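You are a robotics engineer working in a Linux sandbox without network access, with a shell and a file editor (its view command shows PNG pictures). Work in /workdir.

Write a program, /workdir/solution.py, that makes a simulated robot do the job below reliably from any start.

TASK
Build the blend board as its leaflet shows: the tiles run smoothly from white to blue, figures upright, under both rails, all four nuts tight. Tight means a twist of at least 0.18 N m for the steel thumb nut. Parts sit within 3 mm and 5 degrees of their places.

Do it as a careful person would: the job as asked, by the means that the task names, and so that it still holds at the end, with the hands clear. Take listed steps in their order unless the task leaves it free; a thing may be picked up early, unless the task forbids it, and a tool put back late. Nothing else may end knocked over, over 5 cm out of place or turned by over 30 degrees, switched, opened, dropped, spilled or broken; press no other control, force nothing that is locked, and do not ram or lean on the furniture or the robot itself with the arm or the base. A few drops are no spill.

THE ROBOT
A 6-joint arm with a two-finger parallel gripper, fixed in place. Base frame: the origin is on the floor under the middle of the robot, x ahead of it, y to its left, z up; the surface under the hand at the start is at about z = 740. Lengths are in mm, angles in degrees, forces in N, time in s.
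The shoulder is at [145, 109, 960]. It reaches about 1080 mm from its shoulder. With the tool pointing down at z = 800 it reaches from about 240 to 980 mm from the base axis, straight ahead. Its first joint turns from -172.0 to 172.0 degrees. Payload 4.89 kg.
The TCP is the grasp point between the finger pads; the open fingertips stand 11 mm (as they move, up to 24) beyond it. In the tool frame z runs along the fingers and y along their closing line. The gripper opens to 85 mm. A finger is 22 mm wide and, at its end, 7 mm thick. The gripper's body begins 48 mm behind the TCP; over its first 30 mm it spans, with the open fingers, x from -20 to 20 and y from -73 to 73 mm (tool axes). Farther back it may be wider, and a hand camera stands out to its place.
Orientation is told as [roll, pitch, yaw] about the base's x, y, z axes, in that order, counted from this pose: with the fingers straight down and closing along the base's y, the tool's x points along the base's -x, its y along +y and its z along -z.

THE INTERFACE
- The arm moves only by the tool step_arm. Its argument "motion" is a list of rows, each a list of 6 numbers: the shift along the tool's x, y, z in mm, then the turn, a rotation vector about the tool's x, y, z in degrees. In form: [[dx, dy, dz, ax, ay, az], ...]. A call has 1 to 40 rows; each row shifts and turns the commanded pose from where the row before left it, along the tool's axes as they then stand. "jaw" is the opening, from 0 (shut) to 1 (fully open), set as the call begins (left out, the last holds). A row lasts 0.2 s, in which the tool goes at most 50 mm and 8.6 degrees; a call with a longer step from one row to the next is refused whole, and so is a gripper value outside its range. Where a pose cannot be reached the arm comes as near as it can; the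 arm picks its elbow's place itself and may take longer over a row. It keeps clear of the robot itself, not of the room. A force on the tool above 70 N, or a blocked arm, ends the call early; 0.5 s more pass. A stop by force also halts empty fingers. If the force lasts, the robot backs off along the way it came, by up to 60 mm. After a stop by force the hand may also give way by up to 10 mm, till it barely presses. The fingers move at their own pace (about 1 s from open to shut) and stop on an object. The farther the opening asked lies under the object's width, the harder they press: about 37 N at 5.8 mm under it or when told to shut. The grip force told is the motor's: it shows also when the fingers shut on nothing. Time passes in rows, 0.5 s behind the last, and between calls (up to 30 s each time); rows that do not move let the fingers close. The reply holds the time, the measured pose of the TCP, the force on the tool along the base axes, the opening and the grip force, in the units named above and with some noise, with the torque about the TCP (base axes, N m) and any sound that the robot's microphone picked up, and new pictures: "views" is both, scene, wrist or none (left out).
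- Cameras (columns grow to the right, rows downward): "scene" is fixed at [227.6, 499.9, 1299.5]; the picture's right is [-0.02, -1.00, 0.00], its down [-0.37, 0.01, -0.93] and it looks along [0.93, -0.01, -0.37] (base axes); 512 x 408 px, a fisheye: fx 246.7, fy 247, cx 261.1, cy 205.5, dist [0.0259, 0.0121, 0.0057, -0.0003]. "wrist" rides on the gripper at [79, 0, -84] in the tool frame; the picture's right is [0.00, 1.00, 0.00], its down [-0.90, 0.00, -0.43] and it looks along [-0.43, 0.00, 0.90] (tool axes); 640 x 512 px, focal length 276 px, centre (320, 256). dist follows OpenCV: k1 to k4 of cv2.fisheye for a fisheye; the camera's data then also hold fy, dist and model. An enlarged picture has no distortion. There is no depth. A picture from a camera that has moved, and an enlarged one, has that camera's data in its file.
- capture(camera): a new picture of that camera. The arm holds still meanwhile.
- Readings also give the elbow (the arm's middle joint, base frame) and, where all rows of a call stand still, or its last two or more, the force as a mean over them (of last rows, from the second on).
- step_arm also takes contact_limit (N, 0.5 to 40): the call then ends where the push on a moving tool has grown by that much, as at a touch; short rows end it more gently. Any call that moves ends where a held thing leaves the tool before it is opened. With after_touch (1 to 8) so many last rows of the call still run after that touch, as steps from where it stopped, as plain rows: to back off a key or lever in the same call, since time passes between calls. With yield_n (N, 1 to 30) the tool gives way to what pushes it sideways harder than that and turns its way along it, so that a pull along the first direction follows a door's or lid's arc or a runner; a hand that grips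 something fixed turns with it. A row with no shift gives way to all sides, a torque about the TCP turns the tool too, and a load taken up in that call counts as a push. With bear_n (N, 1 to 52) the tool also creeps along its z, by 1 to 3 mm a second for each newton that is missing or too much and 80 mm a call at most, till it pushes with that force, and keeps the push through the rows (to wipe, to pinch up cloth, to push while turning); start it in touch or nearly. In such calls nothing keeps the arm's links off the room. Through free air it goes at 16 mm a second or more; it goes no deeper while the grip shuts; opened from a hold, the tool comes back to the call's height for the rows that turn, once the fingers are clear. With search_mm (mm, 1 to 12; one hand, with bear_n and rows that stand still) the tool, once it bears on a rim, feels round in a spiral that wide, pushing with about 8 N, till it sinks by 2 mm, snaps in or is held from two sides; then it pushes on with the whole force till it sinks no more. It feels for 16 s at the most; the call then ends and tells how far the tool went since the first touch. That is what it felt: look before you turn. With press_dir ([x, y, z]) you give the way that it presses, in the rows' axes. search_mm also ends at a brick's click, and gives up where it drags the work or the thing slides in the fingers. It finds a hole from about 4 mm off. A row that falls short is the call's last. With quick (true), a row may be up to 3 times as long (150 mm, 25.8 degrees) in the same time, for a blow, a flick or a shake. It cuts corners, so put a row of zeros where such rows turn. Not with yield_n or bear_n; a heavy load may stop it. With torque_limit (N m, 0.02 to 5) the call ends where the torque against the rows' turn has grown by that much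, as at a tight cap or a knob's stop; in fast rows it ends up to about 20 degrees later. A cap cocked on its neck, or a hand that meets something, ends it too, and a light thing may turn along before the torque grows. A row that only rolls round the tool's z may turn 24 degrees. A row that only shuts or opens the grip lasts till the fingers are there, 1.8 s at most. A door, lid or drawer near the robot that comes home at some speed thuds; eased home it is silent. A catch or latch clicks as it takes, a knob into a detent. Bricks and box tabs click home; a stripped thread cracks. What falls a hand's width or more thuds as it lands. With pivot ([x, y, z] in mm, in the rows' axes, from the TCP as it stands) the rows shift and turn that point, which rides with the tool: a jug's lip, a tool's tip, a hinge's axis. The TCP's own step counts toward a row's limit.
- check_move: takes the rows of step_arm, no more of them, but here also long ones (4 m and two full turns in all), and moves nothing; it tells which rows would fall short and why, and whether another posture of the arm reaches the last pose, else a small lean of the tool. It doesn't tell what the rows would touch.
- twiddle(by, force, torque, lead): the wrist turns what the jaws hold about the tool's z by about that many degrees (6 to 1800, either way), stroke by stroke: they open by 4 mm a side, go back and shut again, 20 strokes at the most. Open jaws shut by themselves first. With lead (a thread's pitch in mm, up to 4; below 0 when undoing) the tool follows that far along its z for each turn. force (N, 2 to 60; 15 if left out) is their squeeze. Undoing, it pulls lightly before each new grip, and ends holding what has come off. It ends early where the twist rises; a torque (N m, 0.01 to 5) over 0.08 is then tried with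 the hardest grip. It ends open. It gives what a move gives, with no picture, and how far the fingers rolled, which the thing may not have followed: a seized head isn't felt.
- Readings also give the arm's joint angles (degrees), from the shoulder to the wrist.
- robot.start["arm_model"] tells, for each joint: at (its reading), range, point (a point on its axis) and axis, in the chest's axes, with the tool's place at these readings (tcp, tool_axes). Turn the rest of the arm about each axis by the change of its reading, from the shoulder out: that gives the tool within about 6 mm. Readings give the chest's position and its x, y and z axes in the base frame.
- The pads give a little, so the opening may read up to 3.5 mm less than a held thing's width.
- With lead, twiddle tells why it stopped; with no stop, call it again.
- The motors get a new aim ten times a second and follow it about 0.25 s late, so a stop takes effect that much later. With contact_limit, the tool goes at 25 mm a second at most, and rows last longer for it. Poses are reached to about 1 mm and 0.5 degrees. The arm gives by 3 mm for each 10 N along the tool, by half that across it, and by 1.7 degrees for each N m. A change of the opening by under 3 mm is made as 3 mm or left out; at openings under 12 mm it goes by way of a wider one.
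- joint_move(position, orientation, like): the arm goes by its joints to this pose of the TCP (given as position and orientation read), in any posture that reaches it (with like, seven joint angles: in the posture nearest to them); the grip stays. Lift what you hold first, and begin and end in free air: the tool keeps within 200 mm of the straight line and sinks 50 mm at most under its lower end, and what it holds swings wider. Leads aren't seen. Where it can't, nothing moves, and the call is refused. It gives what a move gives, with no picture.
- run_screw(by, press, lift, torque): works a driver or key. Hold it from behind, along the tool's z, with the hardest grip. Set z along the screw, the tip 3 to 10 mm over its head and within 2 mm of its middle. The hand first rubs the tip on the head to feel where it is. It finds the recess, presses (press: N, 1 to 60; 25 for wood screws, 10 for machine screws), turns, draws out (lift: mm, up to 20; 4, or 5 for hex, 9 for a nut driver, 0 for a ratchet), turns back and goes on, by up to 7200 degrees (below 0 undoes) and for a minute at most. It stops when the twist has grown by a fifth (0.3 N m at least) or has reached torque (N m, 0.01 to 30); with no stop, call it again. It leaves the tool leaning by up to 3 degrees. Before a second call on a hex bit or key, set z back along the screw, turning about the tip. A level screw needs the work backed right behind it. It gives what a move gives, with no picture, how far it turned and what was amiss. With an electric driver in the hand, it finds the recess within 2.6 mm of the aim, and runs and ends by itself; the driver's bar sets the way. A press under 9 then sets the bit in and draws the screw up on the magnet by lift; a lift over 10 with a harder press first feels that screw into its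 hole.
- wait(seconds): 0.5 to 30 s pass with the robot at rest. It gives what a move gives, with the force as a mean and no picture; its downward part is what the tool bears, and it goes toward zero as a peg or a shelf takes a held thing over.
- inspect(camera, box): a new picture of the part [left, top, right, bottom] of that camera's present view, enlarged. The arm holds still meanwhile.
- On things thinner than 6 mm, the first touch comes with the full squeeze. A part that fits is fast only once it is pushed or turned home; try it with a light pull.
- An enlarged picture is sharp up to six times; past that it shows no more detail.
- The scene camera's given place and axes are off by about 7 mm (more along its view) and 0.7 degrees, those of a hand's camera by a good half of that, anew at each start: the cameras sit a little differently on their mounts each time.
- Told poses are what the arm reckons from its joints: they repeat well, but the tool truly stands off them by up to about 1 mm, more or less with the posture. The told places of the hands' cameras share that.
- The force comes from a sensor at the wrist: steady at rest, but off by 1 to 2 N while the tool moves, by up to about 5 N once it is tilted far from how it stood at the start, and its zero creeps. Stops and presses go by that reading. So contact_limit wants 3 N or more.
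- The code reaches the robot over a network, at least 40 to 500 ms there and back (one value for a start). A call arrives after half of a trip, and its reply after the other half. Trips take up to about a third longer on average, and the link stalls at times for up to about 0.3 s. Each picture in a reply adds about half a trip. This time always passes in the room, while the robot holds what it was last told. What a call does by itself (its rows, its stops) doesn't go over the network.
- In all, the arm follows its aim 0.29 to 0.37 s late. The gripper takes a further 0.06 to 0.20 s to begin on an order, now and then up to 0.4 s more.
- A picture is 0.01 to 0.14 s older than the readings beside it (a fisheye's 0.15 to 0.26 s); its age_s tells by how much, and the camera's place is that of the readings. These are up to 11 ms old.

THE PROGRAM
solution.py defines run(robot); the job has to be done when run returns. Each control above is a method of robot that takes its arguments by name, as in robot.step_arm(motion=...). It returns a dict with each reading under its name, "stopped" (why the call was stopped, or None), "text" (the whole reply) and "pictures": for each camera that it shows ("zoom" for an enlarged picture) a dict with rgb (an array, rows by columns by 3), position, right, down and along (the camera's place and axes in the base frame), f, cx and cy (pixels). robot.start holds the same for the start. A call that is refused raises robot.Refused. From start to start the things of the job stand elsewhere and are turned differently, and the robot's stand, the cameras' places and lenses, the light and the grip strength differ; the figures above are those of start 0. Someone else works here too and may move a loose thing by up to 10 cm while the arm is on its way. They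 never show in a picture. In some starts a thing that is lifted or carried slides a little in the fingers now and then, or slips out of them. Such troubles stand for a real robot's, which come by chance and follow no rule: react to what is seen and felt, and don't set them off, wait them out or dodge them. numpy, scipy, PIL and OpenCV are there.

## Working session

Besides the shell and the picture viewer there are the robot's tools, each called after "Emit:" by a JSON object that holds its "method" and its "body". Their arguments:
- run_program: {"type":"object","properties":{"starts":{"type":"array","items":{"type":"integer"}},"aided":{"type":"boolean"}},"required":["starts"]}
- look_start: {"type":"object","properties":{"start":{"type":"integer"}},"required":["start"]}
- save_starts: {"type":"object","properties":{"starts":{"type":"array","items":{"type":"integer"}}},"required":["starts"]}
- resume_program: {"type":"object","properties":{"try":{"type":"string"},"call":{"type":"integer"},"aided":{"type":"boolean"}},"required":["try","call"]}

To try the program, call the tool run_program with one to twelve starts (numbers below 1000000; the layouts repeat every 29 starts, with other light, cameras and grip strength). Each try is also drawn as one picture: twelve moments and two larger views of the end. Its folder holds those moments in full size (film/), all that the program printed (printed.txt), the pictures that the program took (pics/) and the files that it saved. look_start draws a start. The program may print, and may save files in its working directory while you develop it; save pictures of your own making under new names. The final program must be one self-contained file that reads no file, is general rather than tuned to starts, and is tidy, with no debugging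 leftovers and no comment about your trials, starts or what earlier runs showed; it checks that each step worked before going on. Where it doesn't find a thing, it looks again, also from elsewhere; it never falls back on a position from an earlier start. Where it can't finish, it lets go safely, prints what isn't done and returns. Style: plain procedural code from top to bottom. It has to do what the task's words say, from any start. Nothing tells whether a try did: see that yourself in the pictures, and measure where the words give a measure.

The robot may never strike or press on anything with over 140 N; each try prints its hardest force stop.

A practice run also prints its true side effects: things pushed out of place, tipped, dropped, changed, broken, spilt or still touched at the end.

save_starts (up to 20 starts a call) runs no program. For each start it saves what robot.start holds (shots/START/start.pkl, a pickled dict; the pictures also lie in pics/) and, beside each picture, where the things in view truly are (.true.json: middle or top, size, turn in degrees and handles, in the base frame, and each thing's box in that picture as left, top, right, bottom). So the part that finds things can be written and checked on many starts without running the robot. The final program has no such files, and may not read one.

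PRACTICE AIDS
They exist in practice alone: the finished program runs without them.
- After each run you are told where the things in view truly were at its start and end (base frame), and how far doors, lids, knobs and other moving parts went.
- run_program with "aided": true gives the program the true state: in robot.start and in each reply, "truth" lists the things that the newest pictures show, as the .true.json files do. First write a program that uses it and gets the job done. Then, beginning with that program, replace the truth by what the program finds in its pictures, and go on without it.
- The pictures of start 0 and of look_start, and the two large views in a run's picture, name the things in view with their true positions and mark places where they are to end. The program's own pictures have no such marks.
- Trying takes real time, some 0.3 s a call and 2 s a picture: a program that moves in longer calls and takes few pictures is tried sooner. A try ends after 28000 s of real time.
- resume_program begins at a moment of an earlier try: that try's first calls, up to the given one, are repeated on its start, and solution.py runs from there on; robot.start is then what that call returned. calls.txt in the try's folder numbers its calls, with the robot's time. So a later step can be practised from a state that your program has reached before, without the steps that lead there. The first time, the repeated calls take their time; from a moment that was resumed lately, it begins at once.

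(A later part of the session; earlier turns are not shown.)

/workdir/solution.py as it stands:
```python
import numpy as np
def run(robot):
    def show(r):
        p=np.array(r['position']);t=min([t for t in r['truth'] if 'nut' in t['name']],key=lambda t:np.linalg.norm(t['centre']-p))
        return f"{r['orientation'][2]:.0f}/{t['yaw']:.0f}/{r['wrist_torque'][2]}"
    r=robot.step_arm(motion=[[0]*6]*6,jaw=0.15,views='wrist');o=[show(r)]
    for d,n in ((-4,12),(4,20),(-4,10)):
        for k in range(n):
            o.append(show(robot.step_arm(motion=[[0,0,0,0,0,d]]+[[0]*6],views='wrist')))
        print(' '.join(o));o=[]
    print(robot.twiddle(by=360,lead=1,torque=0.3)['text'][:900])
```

View /workdir/runs/014_start20/film.png

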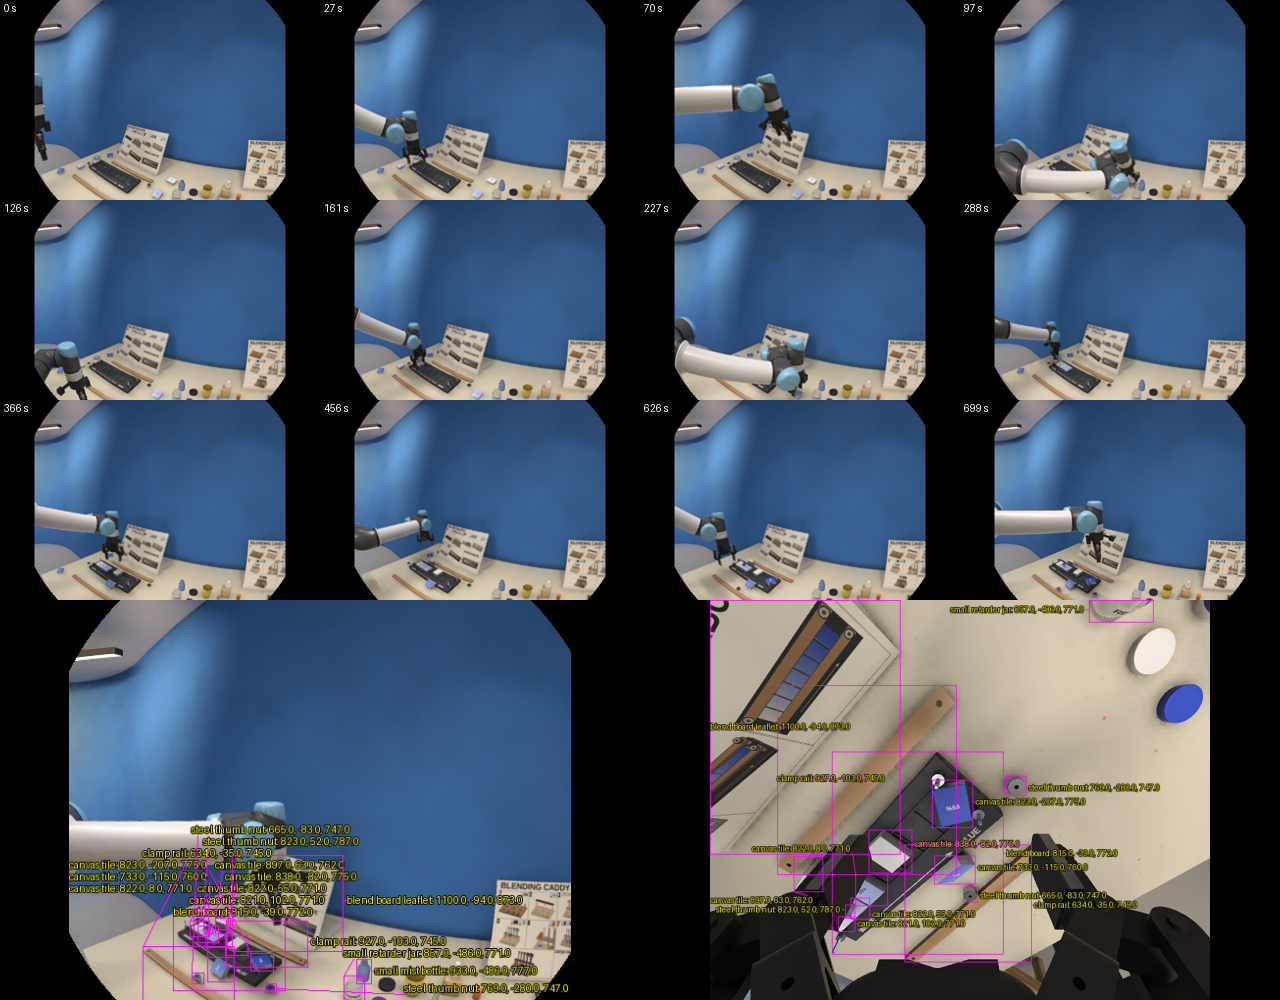

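```bash
cd /workdir && ls src dev && wc -l src/* && cat dev/build.sh dev/do.py dev/tail.py dev/ed.py
```

```text
dev:
build.sh
cal1.py
cases.py
common.py
do.py
drops.py
droptest.py
ed.py
lay.py
lay2.py
lib.py
m1.py
m2.py
m3.py
mont.py
nuts.pkl
r_collect.py
r_exp.py
r_fine.py
slide.py
t1.py
t10.py
t11.py
t2.py
t3.py
t4.py
t5.py
t6.py
t7.py
t8.py
t9.py
tail.py
tilts.py
vis.py

src:
a_head.py
a_head2.py
b_geom.py
c_arm.py
d_see.py
e_parts.py
f_clear.py
g_survey.py
g_z_fallen.py
h_pick.py
i_build.py
   53 src/a_head.py
   48 src/a_head2.py
   64 src/b_geom.py
  115 src/c_arm.py
  231 src/d_see.py
  142 src/e_parts.py
   82 src/f_clear.py
  164 src/g_survey.py
  132 src/g_z_fallen.py
  217 src/h_pick.py
  217 src/i_build.py
 1465 total
#!/bin/bash
# usage: build.sh [dev tail file]
cd /workdir; cat src/*.py > solution.py; for f in "$@"; do echo >> solution.py; cat $f >> solution.py; done; python3 -m py_compile solution.py
DO=range(13);TIGHT=1


import pickle as _pickle, time as _time, traceback as _tb
_S = SimpleNamespace(t=0, n=0, log=[], T={}, last=None, t0=_time.time())
def _f(x):
    if isinstance(x, (list, tuple, np.ndarray)): return '[' + ' '.join(_f(v) for v in x) + ']'
    if isinstance(x, (float, np.floating)): return f'{x:.2f}' if abs(x) < 10 else f'{x:.1f}' if abs(x) < 50 else f'{x:.0f}'
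    return str(x)
def D(*a):
    with open('log.txt', 'a') as f: print(f'{_S.n}/{_S.t:.0f}', *[_f(x) for x in a], file=f)
_print = print
def print(*a, **k):
    if not k: D('PRINT', *a)
    _print(*a, **k)
class _Proxy:
    def __init__(s, r): s.__dict__.update(r=r, start=r.start, Refused=r.Refused)
    def __getattr__(s, name):
        def call(**k):
            j = s.__dict__.get('job')
            if name == 'step_arm' and DROP and j and j.held and 'contact_limit' not in k:
                d = np.linalg.norm(np.array(k['motion'])[:, :3], axis=1)
                if not hasattr(_S, 'rng'): _S.rng = np.random.default_rng(int(abs(j.board[0, 3]) * 1000))
                hit = np.nonzero(_S.rng.random(len(d)) < d / DROP)[0]
                if len(hit) and hit[0] > 0:
                    i = hit[0]; s.r.step_arm(motion=k['motion'][:i + 1]); _S.n += 1; _S.log.append(('step_arm', {}, {}))
                    k = dict(motion=[[0] * 6] * 2, jaw=(j.held.width + 7) / 85); D('INJECT', j.held.kind)
            r = getattr(s.r, name)(**k); _S.n += 1; _S.t = r.get('t', _S.t)
            _S.log.append((name, {a: b for a, b in k.items() if a != 'motion'}, {a: b for a, b in r.items() if a not in ('pictures', 'text')}))
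            extra = [l for l in r['text'].split('\n') if any(w in l for w in ('sound', 'heard', 'short', 'thud'))]
            if extra: D('TEXT', *extra)
            if name == 'twiddle' and r['stopped']: _S.log[-1][2]['text'] = r['text']
            return r
        return call
_run = run
def run(robot):
    p = _Proxy(robot)
    try: _run(p)
    except Exception: D(_tb.format_exc()); raise
    finally:
        j = p.job; D('END real', _time.time() - _S.t0, 'cpu', _time.process_time())
        _pickle.dump(dict(log=_S.log, start={k: v for k, v in robot.start.items() if k != 'pictures'}, job={k: v for k, v in vars(j).items() if k not in ('robot', 'wide')}), open('data.pkl', 'wb'))
import re
def sub(f,a,b):
    f='/workdir/src/'+f;s=open(f).read();assert s.count(a)==1,(f,a,s.count(a));open(f,'w').write(s.replace(a,b))
def func(f,name,new):
    f='/workdir/src/'+f;s=open(f).read();i=s.index('def '+name+'(');m=re.search(r'\n\n\n',s[i:]);j=i+m.start()+1 if m else len(s)
    open(f,'w').write(s[:i]+new.lstrip('\n')+s[j:] if new else s[:i]+s[j+2:])
```

```bash
cd /workdir && cat src/a_head.py src/a_head2.py src/b_geom.py src/c_arm.py
```

```text
"""Builds the blend board: seven tiles from white to blue, two rails over them, four tight nuts.

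Poses are 4 x 4 matrices in the base frame (mm). The hand's pose has z up when the fingers point
down, y along their closing line and the camera on its -x side. A part's pose lies in the middle
of its top face. The board's lies in the middle of its row of pockets, with x from WHITE to BLUE.
"""
from types import SimpleNamespace

import cv2
import numpy as np
from scipy import ndimage
from scipy.optimize import least_squares
from scipy.spatial.transform import Rotation

# ---------------------------------------------------------------- the kit

TABLE_Z = 740.0
BOARD_THICKNESS = 22.0
PRINT_HEIGHT = 0.5
POCKET_PITCH = 47.0
RIB_HEIGHT = 4.0
STUD_X, STUD_Y, STUD_HEIGHT = 182.0, 36.0, 42.0
STUDS = [(-STUD_X, STUD_Y), (STUD_X, STUD_Y), (-STUD_X, -STUD_Y), (STUD_X, -STUD_Y)]
THREAD_PITCH = 1.0
NUT_TORQUE = 0.3
SIZE = {"tile": (44.0, 54.0, 18.0), "rail": (396.0, 26.0, 10.0), "nut": (26.0, 26.0, 15.0)}

# The leaflet is a leaning sheet; the outlines are those of its two dark pictures of the finished board.
LEAFLET_SIZE = (420.0, 193.0, 265.0)
LEAFLET_SLOPE = 63.0
LEAFLET_PICTURES = [[(-92, 67), (36, 42), (46, 75), (39, 85), (-80, 106)],
                    [(59, 46), (196, 46), (196, 92), (59, 92)]]

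# The print along the board's front edge: bars (left, right, bottom, top) and outlines.
LETTERING_Y = -61.0
LETTER_BARS = [
    (-148.9, -146.5, -5.25, 5.25), (-142.3, -139.9, -5.25, 5.25), (-147, -142, -0.9, 1.0),
    (-138.1, -135.6, -5.25, 5.25), (-131.5, -128.9, -5.25, 5.25), (-134.8, -125.5, 3.45, 5.25),
    (-124.8, -122.2, -5.25, 5.25), (-123, -116.1, 3.45, 5.25), (-123, -116.7, -0.9, 0.95),
    (-123, -115.9, -5.25, -3.45), (-98.0, 91, -0.8, 0.8),
    (121.4, 123.7, -4.95, 4.95), (123, 128, 3.3, 4.95), (123, 128, -0.7, 1.0),
    (123, 128.4, -4.95, -3.3), (131.8, 134.1, -4.95, 4.95), (133, 139.3, -4.95, -3.25),
    (140.5, 142.8, -2.5, 4.95), (146.8, 149.1, -2.5, 4.95), (150.9, 153.2, -4.95, 4.95),
    (152, 158.9, 3.25, 4.95), (152, 158.5, -0.85, 0.9), (152, 159.1, -4.95, -3.25)]
LETTER_OUTLINES = [
    [(-161.6, -5.25), (-158.9, -5.25), (-157.05, 2.6), (-155.3, -5.25), (-152.5, -5.25),
     (-149.8, 5.25), (-152.2, 5.25), (-154.0, -3.0), (-155.8, 5.25), (-158.4, 5.25),
     (-160.15, -3.0), (-161.9, 5.25), (-164.3, 5.25)],
    [(89.9, -4.8), (102.3, 0), (89.9, 4.8)],
    [(128, -4.9), (129.9, -3.8), (130.5, -2.1), (129.9, -0.6), (128.3, 0.3), (129.8, 2.4),
     (129.2, 4.2), (127.5, 4.9), (127.5, 0.3), (128.1, -2.1)],
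    [(140.6, -2.3), (141.9, -4.3), (144.8, -5.1), (147.7, -4.3), (149.0, -2.3), (146.7, -2.3),
     (144.8, -3.4), (142.9, -2.3)]]

# The tiles' figures from white to blue, as 64 x 28 dots of 0.3 mm: 16 hex digits a row, top row first.
FIGURE_CELL = 0.3
FIGURE_DOTS = {
    5: "0000000000000000000000000000000000fffe07f800e00000fffe0ffc00e00000fffe0e1c01c00000f0001e1e038000"
       "00f0001c0e03800000f0001c0e07000000f0001c0e0e000000f0001c0e0e000000f0c01c0e1c000000f7f81c0e387800"
       "00fffc1c1e39fe0000fffe0e1c73ff0001f87f0f3ce3878000c01f07f8e7838000001f03f1c7838000000f0003870380"
       "00000f000387038000000f000707038000000f000f07038001f01f000e07838001f03f001c07838000fefe003c038700"
       "007ffc003803ef00003ff8007001fe00000fe000600078000000000000000000",
    20: "000000000000000000000000000000000000000000000000000000000000000003fc03f807e00e000ffe07fc0e701c00"
        "0f1e0f1e0c3018001e0f0e0f1c3830001e0f0e071c387000000f1e071c386000000f1e071c38e000001f1e071c39c700"
        "001e1e079c319fc0007c1e070e7339c000f81e0787e738e001f01e0703c630e003e01e07000e306007c01e07001c3060"
        "0f800e07001830601f000e0f003830e01e000f0e007038e01fff07fe006039c01fff03fc00e01fc0000000e000000700"
        "0000000000000000000000000000000000000000000000000000000000000000",
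    35: "000000000000000000000000000000000000000000000000000000000000000001fc07ff83f0070003ff07ff87f80e00"
        "078f07ff86180c000f0787000e1c1c000e0787000e1c3800000787000e1c3000000787000e1c70000007077e0e1c6000"
        "007e07ff0e1ccfe0007c0fcf8639cee0007e0707c7f99c70000f0003c3e3187000078003c007183000038003c0061830"
        "06038003c00c18300e038f03c01c18300f078f078018187007ff87ff80301c7003ff03fe00700fe000f800f8006007c0"
        "0000000000000000000000000000000000000000000000000000000000000000",
    50: "000000000000000000000000000000000000000000000000000000000000000007ff00fc03e0070007ff83fe07f80e00"
        "07ff03ff06180c00070007870e181c00070007078e1c180007000f038e1c30000f000f038e1c70000f7e0f038e1c6000"
        "0fff0f038e18cfc00fdf8f038619cfe00f078f03c7f99c7000038f0383e318700003cf03800718300003cf0380061830"
        "0003cf03800c18300e038707801c18700f0787870018187007ff03ff00301c7007fe01fe00700fe001fc00f8006007c0"
        "0000000000000000000000000000000000000000000000000000000000000000",
    65: "000000000000000000000000000000000000000000000000000000000000000000fe07ff83f0070003ff07ff87f80e00"
        "07ff87ff8f3c1e00078787800e1c1c000f0207800e1c38000f000f800e1c78000f000f800e1c70000f3c0fff0e1cf380"
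        "0fff0fff8e1cefe00fff8fff8f3dfff00fcf8f87c7fbdc700f07c003c3f79c700f07c003c0873c780f03c003c00e3c78"
        "0f03c003c00e3c780f87cf07c01c3c78078f8f87c03c1c7007ff87ff80381ef003ff07ff00700fe000fe01fe007007c0"
        "0000000000000000000000000000000000000000000000000000000000000000",
    80: "000000000000000000000000000000000000000000000000000000000000000003fe01fe03f0070007ff03ff07f80e00"
        "0fff87ff0f3c1e000f87878f8e1c1c000f078f878e1c38000f078f07ce1c78000f078f07ce1c70000f8f8f03ce1ce380"
        "07ff0f03ce1defe003fe0f03cf3ddff007ff0f03c7fb9c700f878f03c3f3bc700f07cf03c0873c701f03cf07c00e3c78"
        "1f03cf07800e3c781f07cf87801c3c700f07c78f80381c700fff87ff00381cf007ff03fe00701fe003fe01fc00f00fc0"
        "0000000000000000000000000000000000000000000000000000000000000000",
    95: "000000000000000000000000000000000000000000000000003000000000000003fe07ff83f0070007ff07ff87f80f00"
        "0fff07ff8f3c0e000f8f87800f1c1c000f0787800e1c3c000f07c7800e1c38001f07cf980e1c70000f07cfff0e1cf380"
        "0f87cfff8f1cefe00fcfcfffcf3dfff00fffcf87c7ffde7007ffc003c3ff9c7801f7c003e0e73c780007c003e00f3c78"
        "0007c003c00e3c780f078f07c01c3c780f8f8f87c03c1c7807ff0fff80381ef007fe07ff00701ff003fc01fe00700fe0"
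        "0000000000000000000000000000000000000000000000000000000000000000"}

# Where the parts' tops belong on the board, in the leaflet's order.
PLACES = (
    [SimpleNamespace(kind="tile", figure=figure, at=((k - 3) * POCKET_PITCH, 0.0, 17.5), name=f"the {figure}% tile")
     for k, figure in enumerate(FIGURE_DOTS)]
    + [SimpleNamespace(kind="rail", figure=None, at=(0.0, y, 27.5), name=f"the {side} rail")
       for side, y in (("back", STUD_Y), ("front", -STUD_Y))]
    + [SimpleNamespace(kind="nut", figure=None, at=(x, y, 42.5), name=f"nut {k + 1}")
       for k, (x, y) in enumerate(STUDS)])


# ---------------------------------------------------------------- poses

def pose_at(x=0.0, y=0.0, z=0.0, rx=0.0, ry=0.0, rz=0.0):
    """The pose with this place and this rotation vector (degrees)."""
    pose = np.eye(4)
    pose[:3, :3] = Rotation.from_rotvec([rx, ry, rz], degrees=True).as_matrix()
    pose[:3, 3] = x, y, z
    return pose


def parts_of(pose):
    return np.r_[pose[:3, 3], Rotation.from_matrix(pose[:3, :3]).as_rotvec(degrees=True)]


def seen_from(frame, pose):
    return np.linalg.inv(frame) @ pose


def to_base(pose, points):
    return np.asarray(points, float) @ pose[:3, :3].T + pose[:3, 3]


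def to_local(pose, points):
    return (np.asarray(points, float) - pose[:3, 3]) @ pose[:3, :3]


def raised(pose, by):
    return pose_at(z=by) @ pose


def wrapped(angle):
    return (angle + 180.0) % 360.0 - 180.0


def heading(vector):
    return np.degrees(np.arctan2(vector[1], vector[0]))


def lean_and_yaw(pose):
    """Splits a pose's turn into a lean (a level rotation vector) and a yaw about its own z."""
    axis = np.cross([0, 0, 1], pose[:3, 2])
    size = np.linalg.norm(axis)
    lean = axis / max(size, 1e-9) * np.degrees(np.arctan2(size, pose[2, 2]))
    return lean, heading(Rotation.from_rotvec(-lean, degrees=True).apply(pose[:3, 0]))


def lean_of(pose):
    return np.linalg.norm(lean_and_yaw(pose)[0])


def levelled(pose):
    return pose_at(*pose[:3, 3], rz=lean_and_yaw(pose)[1])


def distance(a, b):
    """The level distance between two poses."""
    return np.linalg.norm(a[:2, 3] - b[:2, 3])


def close_to(a, b, shift, turn):
    change = parts_of(seen_from(a, b))
    return np.linalg.norm(change[:3]) < shift and np.linalg.norm(change[3:]) < turn


# ---------------------------------------------------------------- the arm

class Setback(Exception):
    """A step has not worked."""


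def arm_measures(start):
    """The arm's lengths, from the model that the robot gives."""
    model = start["arm_model"]
    point, axis = np.array(model["point"], float), np.array(model["axis"], float)
    flat = point - np.outer(point @ axis[1], axis[1])
    tcp = np.array(model["tcp"], float)
    return SimpleNamespace(
        shoulder=point[0] + start["chest position"],
        offset=(tcp - point[0]) @ axis[1],
        span=np.linalg.norm(flat[3] - flat[1]) + np.linalg.norm(flat[4] - flat[3]),
        wrist=abs((tcp - point[4]) @ axis[5]),
        hand=abs((tcp - point[5]) @ axis[6]))


def posture(job, hand):
    """For a pose of the hand: the arm's heading, the last joint's angle and the reach to spare."""
    arm = job.arm
    wrist = to_base(hand, [0, 0, arm.hand]) - arm.shoulder
    radius = max(np.linalg.norm(wrist[:2]), abs(arm.offset))
    turn = np.arctan2(wrist[1], wrist[0]) - np.arcsin(arm.offset / radius)
    across = np.array([-np.sin(turn), np.cos(turn), 0])
    outward = np.cross(across, hand[:3, 2])
    stretch = wrist - arm.wrist * outward / np.linalg.norm(outward) - arm.offset * across
    roll = heading([across @ hand[:3, 1], -across @ hand[:3, 0]])
    return np.degrees(turn), roll, arm.span - np.linalg.norm(stretch)


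def reachable(job, hand, spare=6.0):
    _, roll, left = posture(job, hand)
    near = np.linalg.norm(hand[:2, 3] - job.arm.shoulder[:2])
    return abs(roll) < 171 and left > spare and near > 270


def note(job, reply):
    """Keeps the readings of a reply."""
    job.hand = pose_at(*reply["position"])
    job.hand[:3, :3] = Rotation.from_euler("xyz", reply["orientation"], degrees=True).as_matrix()
    job.width = reply["grip_width"]
    job.force = np.array(reply["force"], float)
    return reply


def step(job, rows, opening=None, **options):
    """Runs rows that are given in the hand's axes, and keeps track of the pose that the arm aims at."""
    if opening is not None:
        options["jaw"] = float(np.clip(opening / 85.0, 0, 1))
    motion = (np.array(rows, float) * [-1, 1, -1, -1, 1, -1]).tolist()
    for first in range(0, len(motion), 40):
        reply = note(job, job.robot.step_arm(motion=motion[first:first + 40], **options))
        if reply["stopped"]:
            break
    for row in rows:
        job.aim = job.aim @ pose_at(*row)
    if reply["stopped"] or not close_to(job.aim, job.hand, 2.5, 1.5):
        job.aim = job.hand
    if reply["stopped"] and "contact_limit" not in options: D("STOP", reply["stopped"], reply.get("sound"))  #D
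    if job.held and abs(job.width - job.held.width) > 3.5:
        job.lost_at, name, job.held = job.hand, job.held.kind, None
        raise Setback(f"the {name} is not in the fingers")
    return reply


def still(count):
    return [np.zeros(6)] * count


def poses_between(job, start, end, pace):
    """Poses along a straight line, turning the way that the last joint's range allows."""
    ends = []
    for pose in (start, end):
        lean, yaw = lean_and_yaw(pose)
        turn, roll, _ = posture(job, pose)
        ends.append(np.r_[pose[:3, 3], lean, turn - roll + wrapped(yaw - turn + roll)])
    change = ends[1] - ends[0]
    shift, spin = np.linalg.norm(change[:3]), np.linalg.norm(change[3:])
    count = int(np.ceil(max(shift / pace, spin / min(7.5, 1.5 * pace), 1)))
    shares = np.cumsum([0.3, 0.7] + [1] * (count - 2) + [0.7, 0.3] if count > 1 else [1]) / count
    return [pose_at(*between[:6]) @ pose_at(rz=between[6]) for between in ends[0] + np.outer(shares, change)]


def path_through(job, poses, pace):
    path = [poses[0]]
    for pose in poses[1:]:
        if not close_to(path[-1], pose, 0.01, 0.01):
            path += poses_between(job, path[-1], pose, pace)
    return path


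def move(job, *poses, pace=40.0, rest=0, **options):
    """Takes the hand through these poses at pace mm a row. Tells whether it got there without a touch."""
    path = path_through(job, (job.aim,) + poses, pace)
    rows = [parts_of(seen_from(*pair)) for pair in zip(path, path[1:])]
    stopped = step(job, rows + still(rest) or still(1), **options)["stopped"]
    if stopped and "contact_limit" not in options:
        raise Setback(stopped)
    return not stopped


def settle(job, hand, shift, turn):
    """Comes to a pose more exactly than one move does. The joints ignore tiny steps, so each try starts afresh."""
    for slack in np.linspace(1, 2.5, 12):
        move(job, pose_at(-2, 2, 3) @ hand @ pose_at(rx=0.6, ry=0.4, rz=0.8), hand, rest=1)
        error = parts_of(seen_from(hand, job.hand))
        if np.hypot(*error[:2]) < shift * slack and abs(error[5]) < turn * slack:
            break
        job.aim = job.aim @ pose_at(*0.4 * error)
    job.tries = slack  #D
```

```bash
cd /workdir && cat src/d_see.py src/e_parts.py
```

```text
# ---------------------------------------------------------------- pictures

def as_view(picture, mount):
    """A picture with its camera's told pose and the pose corrected for the mount's error."""
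    told = pose_at(*picture["position"])
    axes = np.column_stack([picture["right"], picture["down"], picture["along"]])
    told[:3, :3] = Rotation.from_matrix(axes).as_matrix()
    return SimpleNamespace(rgb=np.asarray(picture["rgb"], np.float32), told=told, camera=told @ mount,
                           f=picture["f"], centre=np.array([picture["cx"], picture["cy"]]) - 0.5)


def pixels_of(view, points):
    local = to_local(view.camera, points)
    return view.centre + view.f * local[..., :2] / np.maximum(local[..., 2:], 1.0)


def colours_at(view, points):
    """The colours at a 2D array of points; NaN outside the picture."""
    pixels = np.clip(pixels_of(view, points), -9, 9999).astype(np.float32)
    return cv2.remap(view.rgb, pixels[..., 0], pixels[..., 1], cv2.INTER_LINEAR,
                     borderMode=cv2.BORDER_CONSTANT, borderValue=(np.nan,) * 3)


def grid(length, width, cell):
    """Points of a level rectangle about the origin; columns run along x and rows along y."""
    xs, ys = (cell * np.arange(-round(side / 2 / cell), round(side / 2 / cell) + 1)
              for side in (length, width))
    return np.dstack([*np.meshgrid(xs, ys), np.zeros((len(ys), len(xs)))])


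def look(job):
    job.wide = as_view(job.robot.capture(camera="wrist")["pictures"]["wrist"], job.mount)
    return job.wide


def look_closely(job, points):
    """An enlarged picture of the part of the hand camera's view that holds these points."""
    aim = SimpleNamespace(camera=job.hand @ job.camera @ job.mount, f=job.wide.f, centre=job.wide.centre)
    full = np.array(job.wide.rgb.shape[1::-1])
    pixels = np.clip(pixels_of(aim, points), 0, full)
    low, high = pixels.min(0), pixels.max(0)
    size = full * np.clip(((high - low) / full).max(), 0.17, 0.95)
    corner = np.clip((low + high - size) / 2, 0, full - size)
    reply = job.robot.inspect(camera="wrist", box=[int(v) for v in np.r_[corner, corner + size]])
    return as_view(reply["pictures"]["zoom"], job.mount)


def around(pose, length, width):
    return to_base(pose, [[x * length / 2, y * width / 2, 0] for x in (-1, 1) for y in (-1, 1)])


# ---------------------------------------------------------------- fitting outlines

def outline_edges(corners, spacing, inset):
    """Points on the sides of an anticlockwise outline, as rows of place and outward normal."""
    edges = []
    for a, b in zip(np.array(corners, float), np.roll(corners, -1, 0)):
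        length = np.linalg.norm(b - a)
        way = (b - a) / length
        count = max(int((length - 2 * inset) / spacing), 1)
        for along in length / 2 + spacing * (np.arange(count) - (count - 1) / 2):
            edges.append([*(a + along * way), 0, way[1], -way[0], 0])
    return np.array(edges)


def box_corners(left, right, bottom, top):
    return [(left, bottom), (right, bottom), (right, top), (left, top)]


def circle_edges(radius, count, x=0.0, inward=False):
    angles = np.arange(count) * 2 * np.pi / count
    out = np.column_stack([np.cos(angles), np.sin(angles), np.zeros(count)])
    return np.hstack([out * radius + [x, 0, 0], -out if inward else out])


def trace(view, pose, edges, tint, span):
    """Finds within span mm of each edge where the tint falls most steeply along its normal.

    Without a tint, any change of colour counts. Gives the edges found and their rays in the camera.
    """
    pixel = np.linalg.norm(view.camera[:3, 3] - to_base(pose, edges[:, :3]), axis=1).min() / view.f
    offsets = np.linspace(-1, 1, 2 * int(span / pixel * 2 + 5) + 1) * (span + 2 * pixel)
    pitch = offsets[1] - offsets[0]
    lines = edges[:, None, :3] + offsets[:, None] * edges[:, None, 3:]
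    aside = np.cross(edges[:, None, 3:], [0, 0, 0.3])
    colours = np.mean([colours_at(view, to_base(pose, lines + k * aside)) for k in (-1, 0, 1)], 0)
    inside = np.isfinite(colours).all((1, 2))
    edges = edges[inside]
    slope = ndimage.gaussian_filter1d(colours[inside], max(0.6 * pixel, 0.12) / pitch, axis=1, order=1)
    fall = (np.linalg.norm(slope, axis=2) if tint is None else -slope @ tint) * pixel / pitch
    best = (fall * (1 - 0.5 * (offsets / offsets[-1]) ** 2))[:, 2:-2].argmax(1) + 2
    before, peak, after = (fall[np.arange(len(best)), best + k] for k in (-1, 0, 1))
    between = (before - after) / np.minimum(2 * (before - 2 * peak + after), -1e-6)
    found = (peak > max(1.5, 0.06 * np.percentile(np.r_[peak, 0], 80))) & (abs(between) < 1)
    points = edges[:, :3] + (offsets[best] + between * pitch)[:, None] * edges[:, 3:]
    rays = to_local(view.camera, to_base(pose, points))
    return SimpleNamespace(edges=edges[found], rays=rays[found], in_view=len(edges), pixel=pixel)


def misses(traced, camera, pose):
    """How far each traced ray passes outside its edge, in mm."""
    eye = seen_from(pose, camera)
    rays = traced.rays @ eye[:3, :3].T
    hits = eye[:3, 3] + rays * ((traced.edges[:, 2] - eye[2, 3]) / rays[:, 2])[:, None]
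    return ((hits - traced.edges[:, :3]) * traced.edges[:, 3:]).sum(1)


def fit_together(sights, guess, tint, spans, freedom):
    """Moves a pose till its edges lie on those of all pictures. Gives it and the edges that agree.

    sights pairs each view with the edges that it shows. freedom tells how far the guess may be
    off in each of its six parts (mm, degrees).
    """
    freedom, change = np.array(freedom, float), np.zeros(6)
    for span in spans:
        traces = [trace(view, guess @ pose_at(*change * freedom), edges, tint, span) for view, edges in sights]
        if sum(len(traced.edges) for traced in traces) < 12:
            return guess, np.zeros((0, 6))

        def errors(trial):
            pose = guess @ pose_at(*trial * freedom)
            miss = np.concatenate([misses(traced, view.camera, pose) / max(0.15 * span, 0.3 * traced.pixel, 0.1)
                                   for traced, (view, _) in zip(traces, sights)])
            return np.r_[0.5 * np.sign(miss) * np.sqrt(np.log1p(miss ** 2)), trial]

        change = least_squares(errors, change, max_nfev=25).x
    best = guess @ pose_at(*change * freedom)
    return best, np.vstack([traced.edges[abs(misses(traced, view.camera, best)) < max(0.4, 0.8 * traced.pixel)]
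                            for traced, (view, _) in zip(traces, sights)])


def fit(view, guess, edges, tint, spans, freedom):
    return fit_together([(view, edges)], guess, tint, spans, freedom)


# ---------------------------------------------------------------- the board and the leaflet

GREY = np.array([0.3, 0.5, 0.2])


def image_of(outlines, length, width, cell):
    """Filled outlines as they would appear on grid(length, width, cell)."""
    rows, columns = grid(length, width, cell).shape[:2]
    fine = np.zeros((rows * 8, columns * 8), np.uint8)
    for outline in outlines:
        corners = (np.array(outline) / cell + [columns / 2, rows / 2]) * 8 - 0.5
        cv2.fillPoly(fine, [np.round(corners).astype(np.int32)], 255)
    return cv2.resize(fine, (columns, rows), interpolation=cv2.INTER_AREA).astype(np.float32)


def lettering_image(cell):
    return image_of([box_corners(*bar) for bar in LETTER_BARS] + LETTER_OUTLINES, 340, 16, cell)


def lettering_edges():
    outlines = [box_corners(*bar) for bar in LETTER_BARS] + LETTER_OUTLINES[:2]
    edges = np.vstack([outline_edges(outline, 0.7, 0.5) for outline in outlines])
    image = lettering_image(0.25)
    for gap in (0.5, 1.2):
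        cells = (edges[:, :2] + gap * edges[:, 3:5]) / 0.25 + np.array(image.shape[::-1]) // 2
        edges = edges[image[tuple(np.round(cells).astype(int).T[::-1])] < 30]
    on_shaft = abs(edges[:, 0]) < 89
    edges = edges[~on_shaft | (np.arange(len(edges)) % 3 == 0)]
    return edges + [0, LETTERING_Y, 0, 0, 0, 0]


LETTERING_EDGES = lettering_edges()


def match_lettering(view, guess, reach, turns, cell):
    """Seeks the board's print within reach mm of a guess. Gives the likeness and the board's pose."""
    template = cv2.GaussianBlur(lettering_image(cell), (0, 0), 1.0)
    points = grid(340 + 2 * reach, 16 + 2 * reach, cell)
    best = (-1.0, guess)
    for turn in turns:
        strip = guess @ pose_at(y=LETTERING_Y, rz=turn)
        grey = colours_at(view, to_base(strip, points)) @ GREY
        grey = np.nan_to_num(grey, nan=255).astype(np.float32)
        thin = cv2.morphologyEx(grey, cv2.MORPH_TOPHAT, np.ones((int(7 / cell) * 2 + 1,) * 2))
        likeness = cv2.matchTemplate(cv2.GaussianBlur(thin, (0, 0), 1.0), template, cv2.TM_CCOEFF_NORMED)
        strength = cv2.matchTemplate(thin, template / template.sum(), cv2.TM_CCORR)
        _, score, _, (column, row) = cv2.minMaxLoc(likeness * (strength > 8))
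        if score > best[0]:
            middle = points[row + template.shape[0] // 2, column + template.shape[1] // 2]
            best = (score, strip @ pose_at(*middle) @ pose_at(y=-LETTERING_Y))
    return best


def fit_board(view, guess, height_doubt):
    return fit(view, guess, LETTERING_EDGES, GREY, (2.0, 1.0, 0.6), (5, 5, height_doubt, 0, 0, 2))


def solve_mount(views, board):
    """The error of the camera's mount and the board's pose that suit all these views at once."""
    traces = []
    for view in views:
        matches = [match_lettering(view, raised(board, z), 16, (-1, 0, 1), 1.0) for z in range(-12, 13, 2)]
        pose, agreeing = fit_board(view, max(matches, key=lambda match: match[0])[1], 5)
        if len(agreeing) > 150:
            traces.append((view, trace(view, pose, agreeing, GREY, 0.5)))

    def errors(trial):
        mount, pose = pose_at(*trial[:6]), board @ pose_at(*trial[6:])
        return np.concatenate([misses(traced, view.told @ mount, pose) for view, traced in traces])

    def weighed(trial):
        height = board[2, 3] + trial[8] - TABLE_Z - BOARD_THICKNESS
        return np.r_[errors(trial), 1.0 * height, 100 * trial[9], 10 * trial[10]]

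    if len(traces) < 5:
        return None
    best = least_squares(weighed, np.zeros(12)).x
    return pose_at(*best[:6]), board @ pose_at(*best[6:]), np.sqrt(np.mean(errors(best) ** 2))


def match_leaflet(view, board):
    """Seeks the leaflet behind the board. Gives the likeness and the pose of the middle of its foot."""
    middle = np.array([52, 72])
    template = 255 - image_of([outline - middle for outline in LEAFLET_PICTURES], 306, 96, 3.0)
    points = grid(800, 96, 3.0) + [*middle, 0]
    best = (-1.0, None)
    for turn in range(-42, 43, 3):
        for behind in range(60, 400, 5):
            foot = board @ pose_at(z=-BOARD_THICKNESS, rz=turn) @ pose_at(y=behind)
            red = colours_at(view, to_base(foot @ pose_at(rx=LEAFLET_SLOPE), points))[..., 0]
            likeness = cv2.matchTemplate(np.nan_to_num(red), template, cv2.TM_CCOEFF_NORMED)[0]
            if likeness.max() > best[0]:
                best = (likeness.max(), foot @ pose_at(x=3.0 * (likeness.argmax() - len(likeness) // 2)))
    return best


# ---------------------------------------------------------------- the loose parts

BLUE = np.array([-0.6, 0.0, 1.0])
WOOD = np.array([1.0, 0.0, -1.2])
STEEL = [np.array(tint) for tint in ([-0.5, -0.3, 1.3], [0.0, 0.3, 0.7], [-0.8, -0.8, 2.0])]
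TILE_EDGES = outline_edges(box_corners(-21.6, 21.6, -26.7, 26.7), 1.0, 3.0) - [0, 0, 0.4, 0, 0, 0]
RAIL_EDGES = outline_edges(box_corners(-198, 198, -13, 13), 2.0, 2.0)
RAIL_HOLES = np.vstack([circle_edges(3.5, 30, x, inward=True) for x in (-STUD_X, STUD_X)])
NUT_HOLE = circle_edges(3.31, 48, inward=True)
NUT_RIM = circle_edges(12.0, 72)
FIGURES = {figure: np.unpackbits(np.frombuffer(bytes.fromhex(dots), np.uint8)).reshape(28, 64)[::-1]
           for figure, dots in FIGURE_DOTS.items()}
ON_TABLE = (5, 5, 0, 0, 0, 5)


def slopes_of(colours):
    """How steeply the colours' logarithms change along x and y, as complex numbers."""
    logs = np.log(colours + 20)
    along, across = (ndimage.gaussian_filter(logs, (0.9, 0.9, 0), order=order)
                     for order in ((0, 1, 0), (1, 0, 0)))
    return np.nan_to_num(along + 1j * across)


def lines_of(slopes):
    """The directions of the edges in any colour, as complex numbers with doubled angles."""
    return (slopes ** 2).sum(2) / ((abs(slopes) ** 2).sum(2) + 0.02 ** 2)


def agreement(field, edges, cell, turn=0.0, power=1):
    """For each place, how well a field of directions runs against the normals of these edges."""
    spin = np.exp(1j * np.radians(turn))
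    places = (edges[:, 0] + 1j * edges[:, 1]) * spin / cell
    half = int(abs(places).max()) + 1
    kernel = np.zeros((2 * half + 1,) * 2, complex)
    index = (np.round(places.imag).astype(int) + half, np.round(places.real).astype(int) + half)
    np.add.at(kernel, index, (-(edges[:, 3] + 1j * edges[:, 4]) * spin) ** power / len(edges))
    return sum(cv2.filter2D(part(field).astype(np.float32), -1, part(kernel).astype(np.float32),
                            borderType=cv2.BORDER_CONSTANT) for part in (np.real, np.imag))


def peaks_of(scores, least, apart):
    tops = np.argwhere((scores == ndimage.maximum_filter(scores, int(2 * apart))) & (scores > least))
    return sorted(map(tuple, tops), key=lambda top: -scores[top])


def tile_guesses(colours, cell):
    slope = slopes_of(colours) @ BLUE
    turns = np.arange(0, 180, 4)
    scores = np.array([agreement(slope / (abs(slope) + 0.01), TILE_EDGES, cell, turn) for turn in turns])
    return [(top, turns[scores[:, top[0], top[1]].argmax()], scores.max(0)[top])
            for top in peaks_of(scores.max(0), 0.5, 20 / cell)]


def nut_guesses(colours, cell):
    slopes = slopes_of(colours)
    hole = np.max([agreement(slopes @ tint / (abs(slopes @ tint) + 0.03), NUT_HOLE, cell) for tint in STEEL], 0)
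    scores = np.minimum(hole, agreement(lines_of(slopes), NUT_RIM, cell, power=2))
    return [(top, 0.0, scores[top]) for top in peaks_of(scores, 0.45, 10 / cell)]


def rail_guesses(colours, cell):
    logs = np.log(ndimage.gaussian_filter(colours, (1, 1, 0)) + 10)
    warmth = np.nan_to_num(logs[..., 0] - (logs[..., 1] + logs[..., 2]) / 2, nan=-1)
    size = int(45 / cell)
    warmer = cv2.morphologyEx(warmth, cv2.MORPH_TOPHAT, cv2.getStructuringElement(cv2.MORPH_ELLIPSE, (size, size)))
    usual = np.median(warmth[warmth > -1]) if (warmth > -1).any() else 0.0
    wood = ndimage.binary_opening((warmer > 0.12) & (warmth > usual + 0.12), iterations=int(6 / cell))
    labels, count = ndimage.label(wood)
    guesses = []
    for label in range(1, count + 1):
        (column, row), sides, turn = cv2.minAreaRect(np.argwhere(labels == label)[:, ::-1].astype(np.float32))
        if abs(max(sides) * cell - 400) < 30 and 18 < min(sides) * cell < 44:
            guesses.append(((round(row), round(column)), turn + 90 * (sides[1] > sides[0]), 1.0))
    return guesses


def guesses_in(view, kind, area, length, width, cell):
    """Rough poses of things that look like this kind of part, on a level area at their top's height."""
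    points = grid(length, width, cell)
    finder = {"tile": tile_guesses, "nut": nut_guesses, "rail": rail_guesses}[kind]
    return [(area @ pose_at(*points[top], rz=turn), score)
            for top, turn, score in finder(colours_at(view, to_base(area, points)), cell)]


def read_figure(view, pose):
    """Gives the likeness of the best figure, that figure, and the pose in which it stands upright."""
    readings = []
    for turn in (0, 180):
        upright = pose @ pose_at(rz=turn)
        red = colours_at(view, to_base(upright, grid(24, 13, FIGURE_CELL) + [0, 2, 0.7]))[..., 0]
        red = cv2.GaussianBlur(np.log(np.nan_to_num(red) + 10), (0, 0), 0.8)
        for figure, dots in FIGURES.items():
            ink = cv2.morphologyEx(red, cv2.MORPH_TOPHAT if figure > 50 else cv2.MORPH_BLACKHAT, np.ones((11, 11)))
            template = cv2.GaussianBlur(dots.astype(np.float32), (0, 0), 1.0)
            readings.append((cv2.matchTemplate(ink, template, cv2.TM_CCOEFF_NORMED).max(), figure, upright))
    return max(readings, key=lambda reading: reading[0])


def fit_nut(view, guess, freedom):
    """Fits a nut by its hole. Its bright top mirrors the room, so several tints are tried."""
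    fits = [fit(view, guess, NUT_HOLE, tint, (2.5, 1.2, 0.6, 0.4), (*freedom[:5], 0)) for tint in (*STEEL, None)]
    return max(fits, key=lambda fitted: len(fitted[1]))


def examine(view, kind, guess, freedom=ON_TABLE):
    """The part at a guessed pose with its exact pose, or None if the picture shows no such part there."""
    figure = None
    if kind == "tile":
        pose, agreeing = fit(view, guess, TILE_EDGES, BLUE, (3.0, 1.5, 0.8), freedom)
        likeness, figure, pose = read_figure(view, pose)
        good = likeness > 0.78 and len(agreeing) > 0.4 * len(TILE_EDGES)
    elif kind == "nut":
        pose, agreeing = fit_nut(view, guess, freedom)
        good = len(agreeing) > 0.7 * len(NUT_HOLE)
    else:
        pose, _ = fit(view, guess, RAIL_EDGES, WOOD, (8.0, 3.0), freedom)
        pose, agreeing = fit(view, pose, RAIL_HOLES, GREY, (4.0, 2.0, 1.0), (5, 5, 2, 0, 0, 1))
        good = len(agreeing) > 0.7 * len(RAIL_HOLES)
    return SimpleNamespace(kind=kind, pose=pose, figure=figure, eye=view.camera[:3, 3]) if good else None


def part_near(view, kind, pose, reach):
    """The part of this kind that lies within reach mm of a pose, however it is turned, or None."""
    length, width, _ = SIZE[kind]
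    margin, cell, least = {"tile": (50, 0.8, 0.6), "nut": (20, 0.5, 0.5), "rail": (120, 2.0, 0)}[kind]
    for guess, score in guesses_in(view, kind, levelled(pose), length + 2 * reach + margin,
                                   width + 2 * reach + margin, cell):
        part = score > least and distance(guess, pose) < reach and examine(view, kind, guess)
        if part:
            part.score = score  #D
            return part
    return None


def crossing(first, second):
    """Where a part is, from two sightings: the point where their lines meet, and by how much they miss."""
    ways = np.column_stack([part.pose[:3, 3] - part.eye for part in (first, second)])
    along = np.linalg.lstsq(ways * [1, -1], second.eye - first.eye, rcond=None)[0]
    points = [first.eye, second.eye] + (ways * along).T
    return points[1], np.linalg.norm(points[1] - points[0])
```

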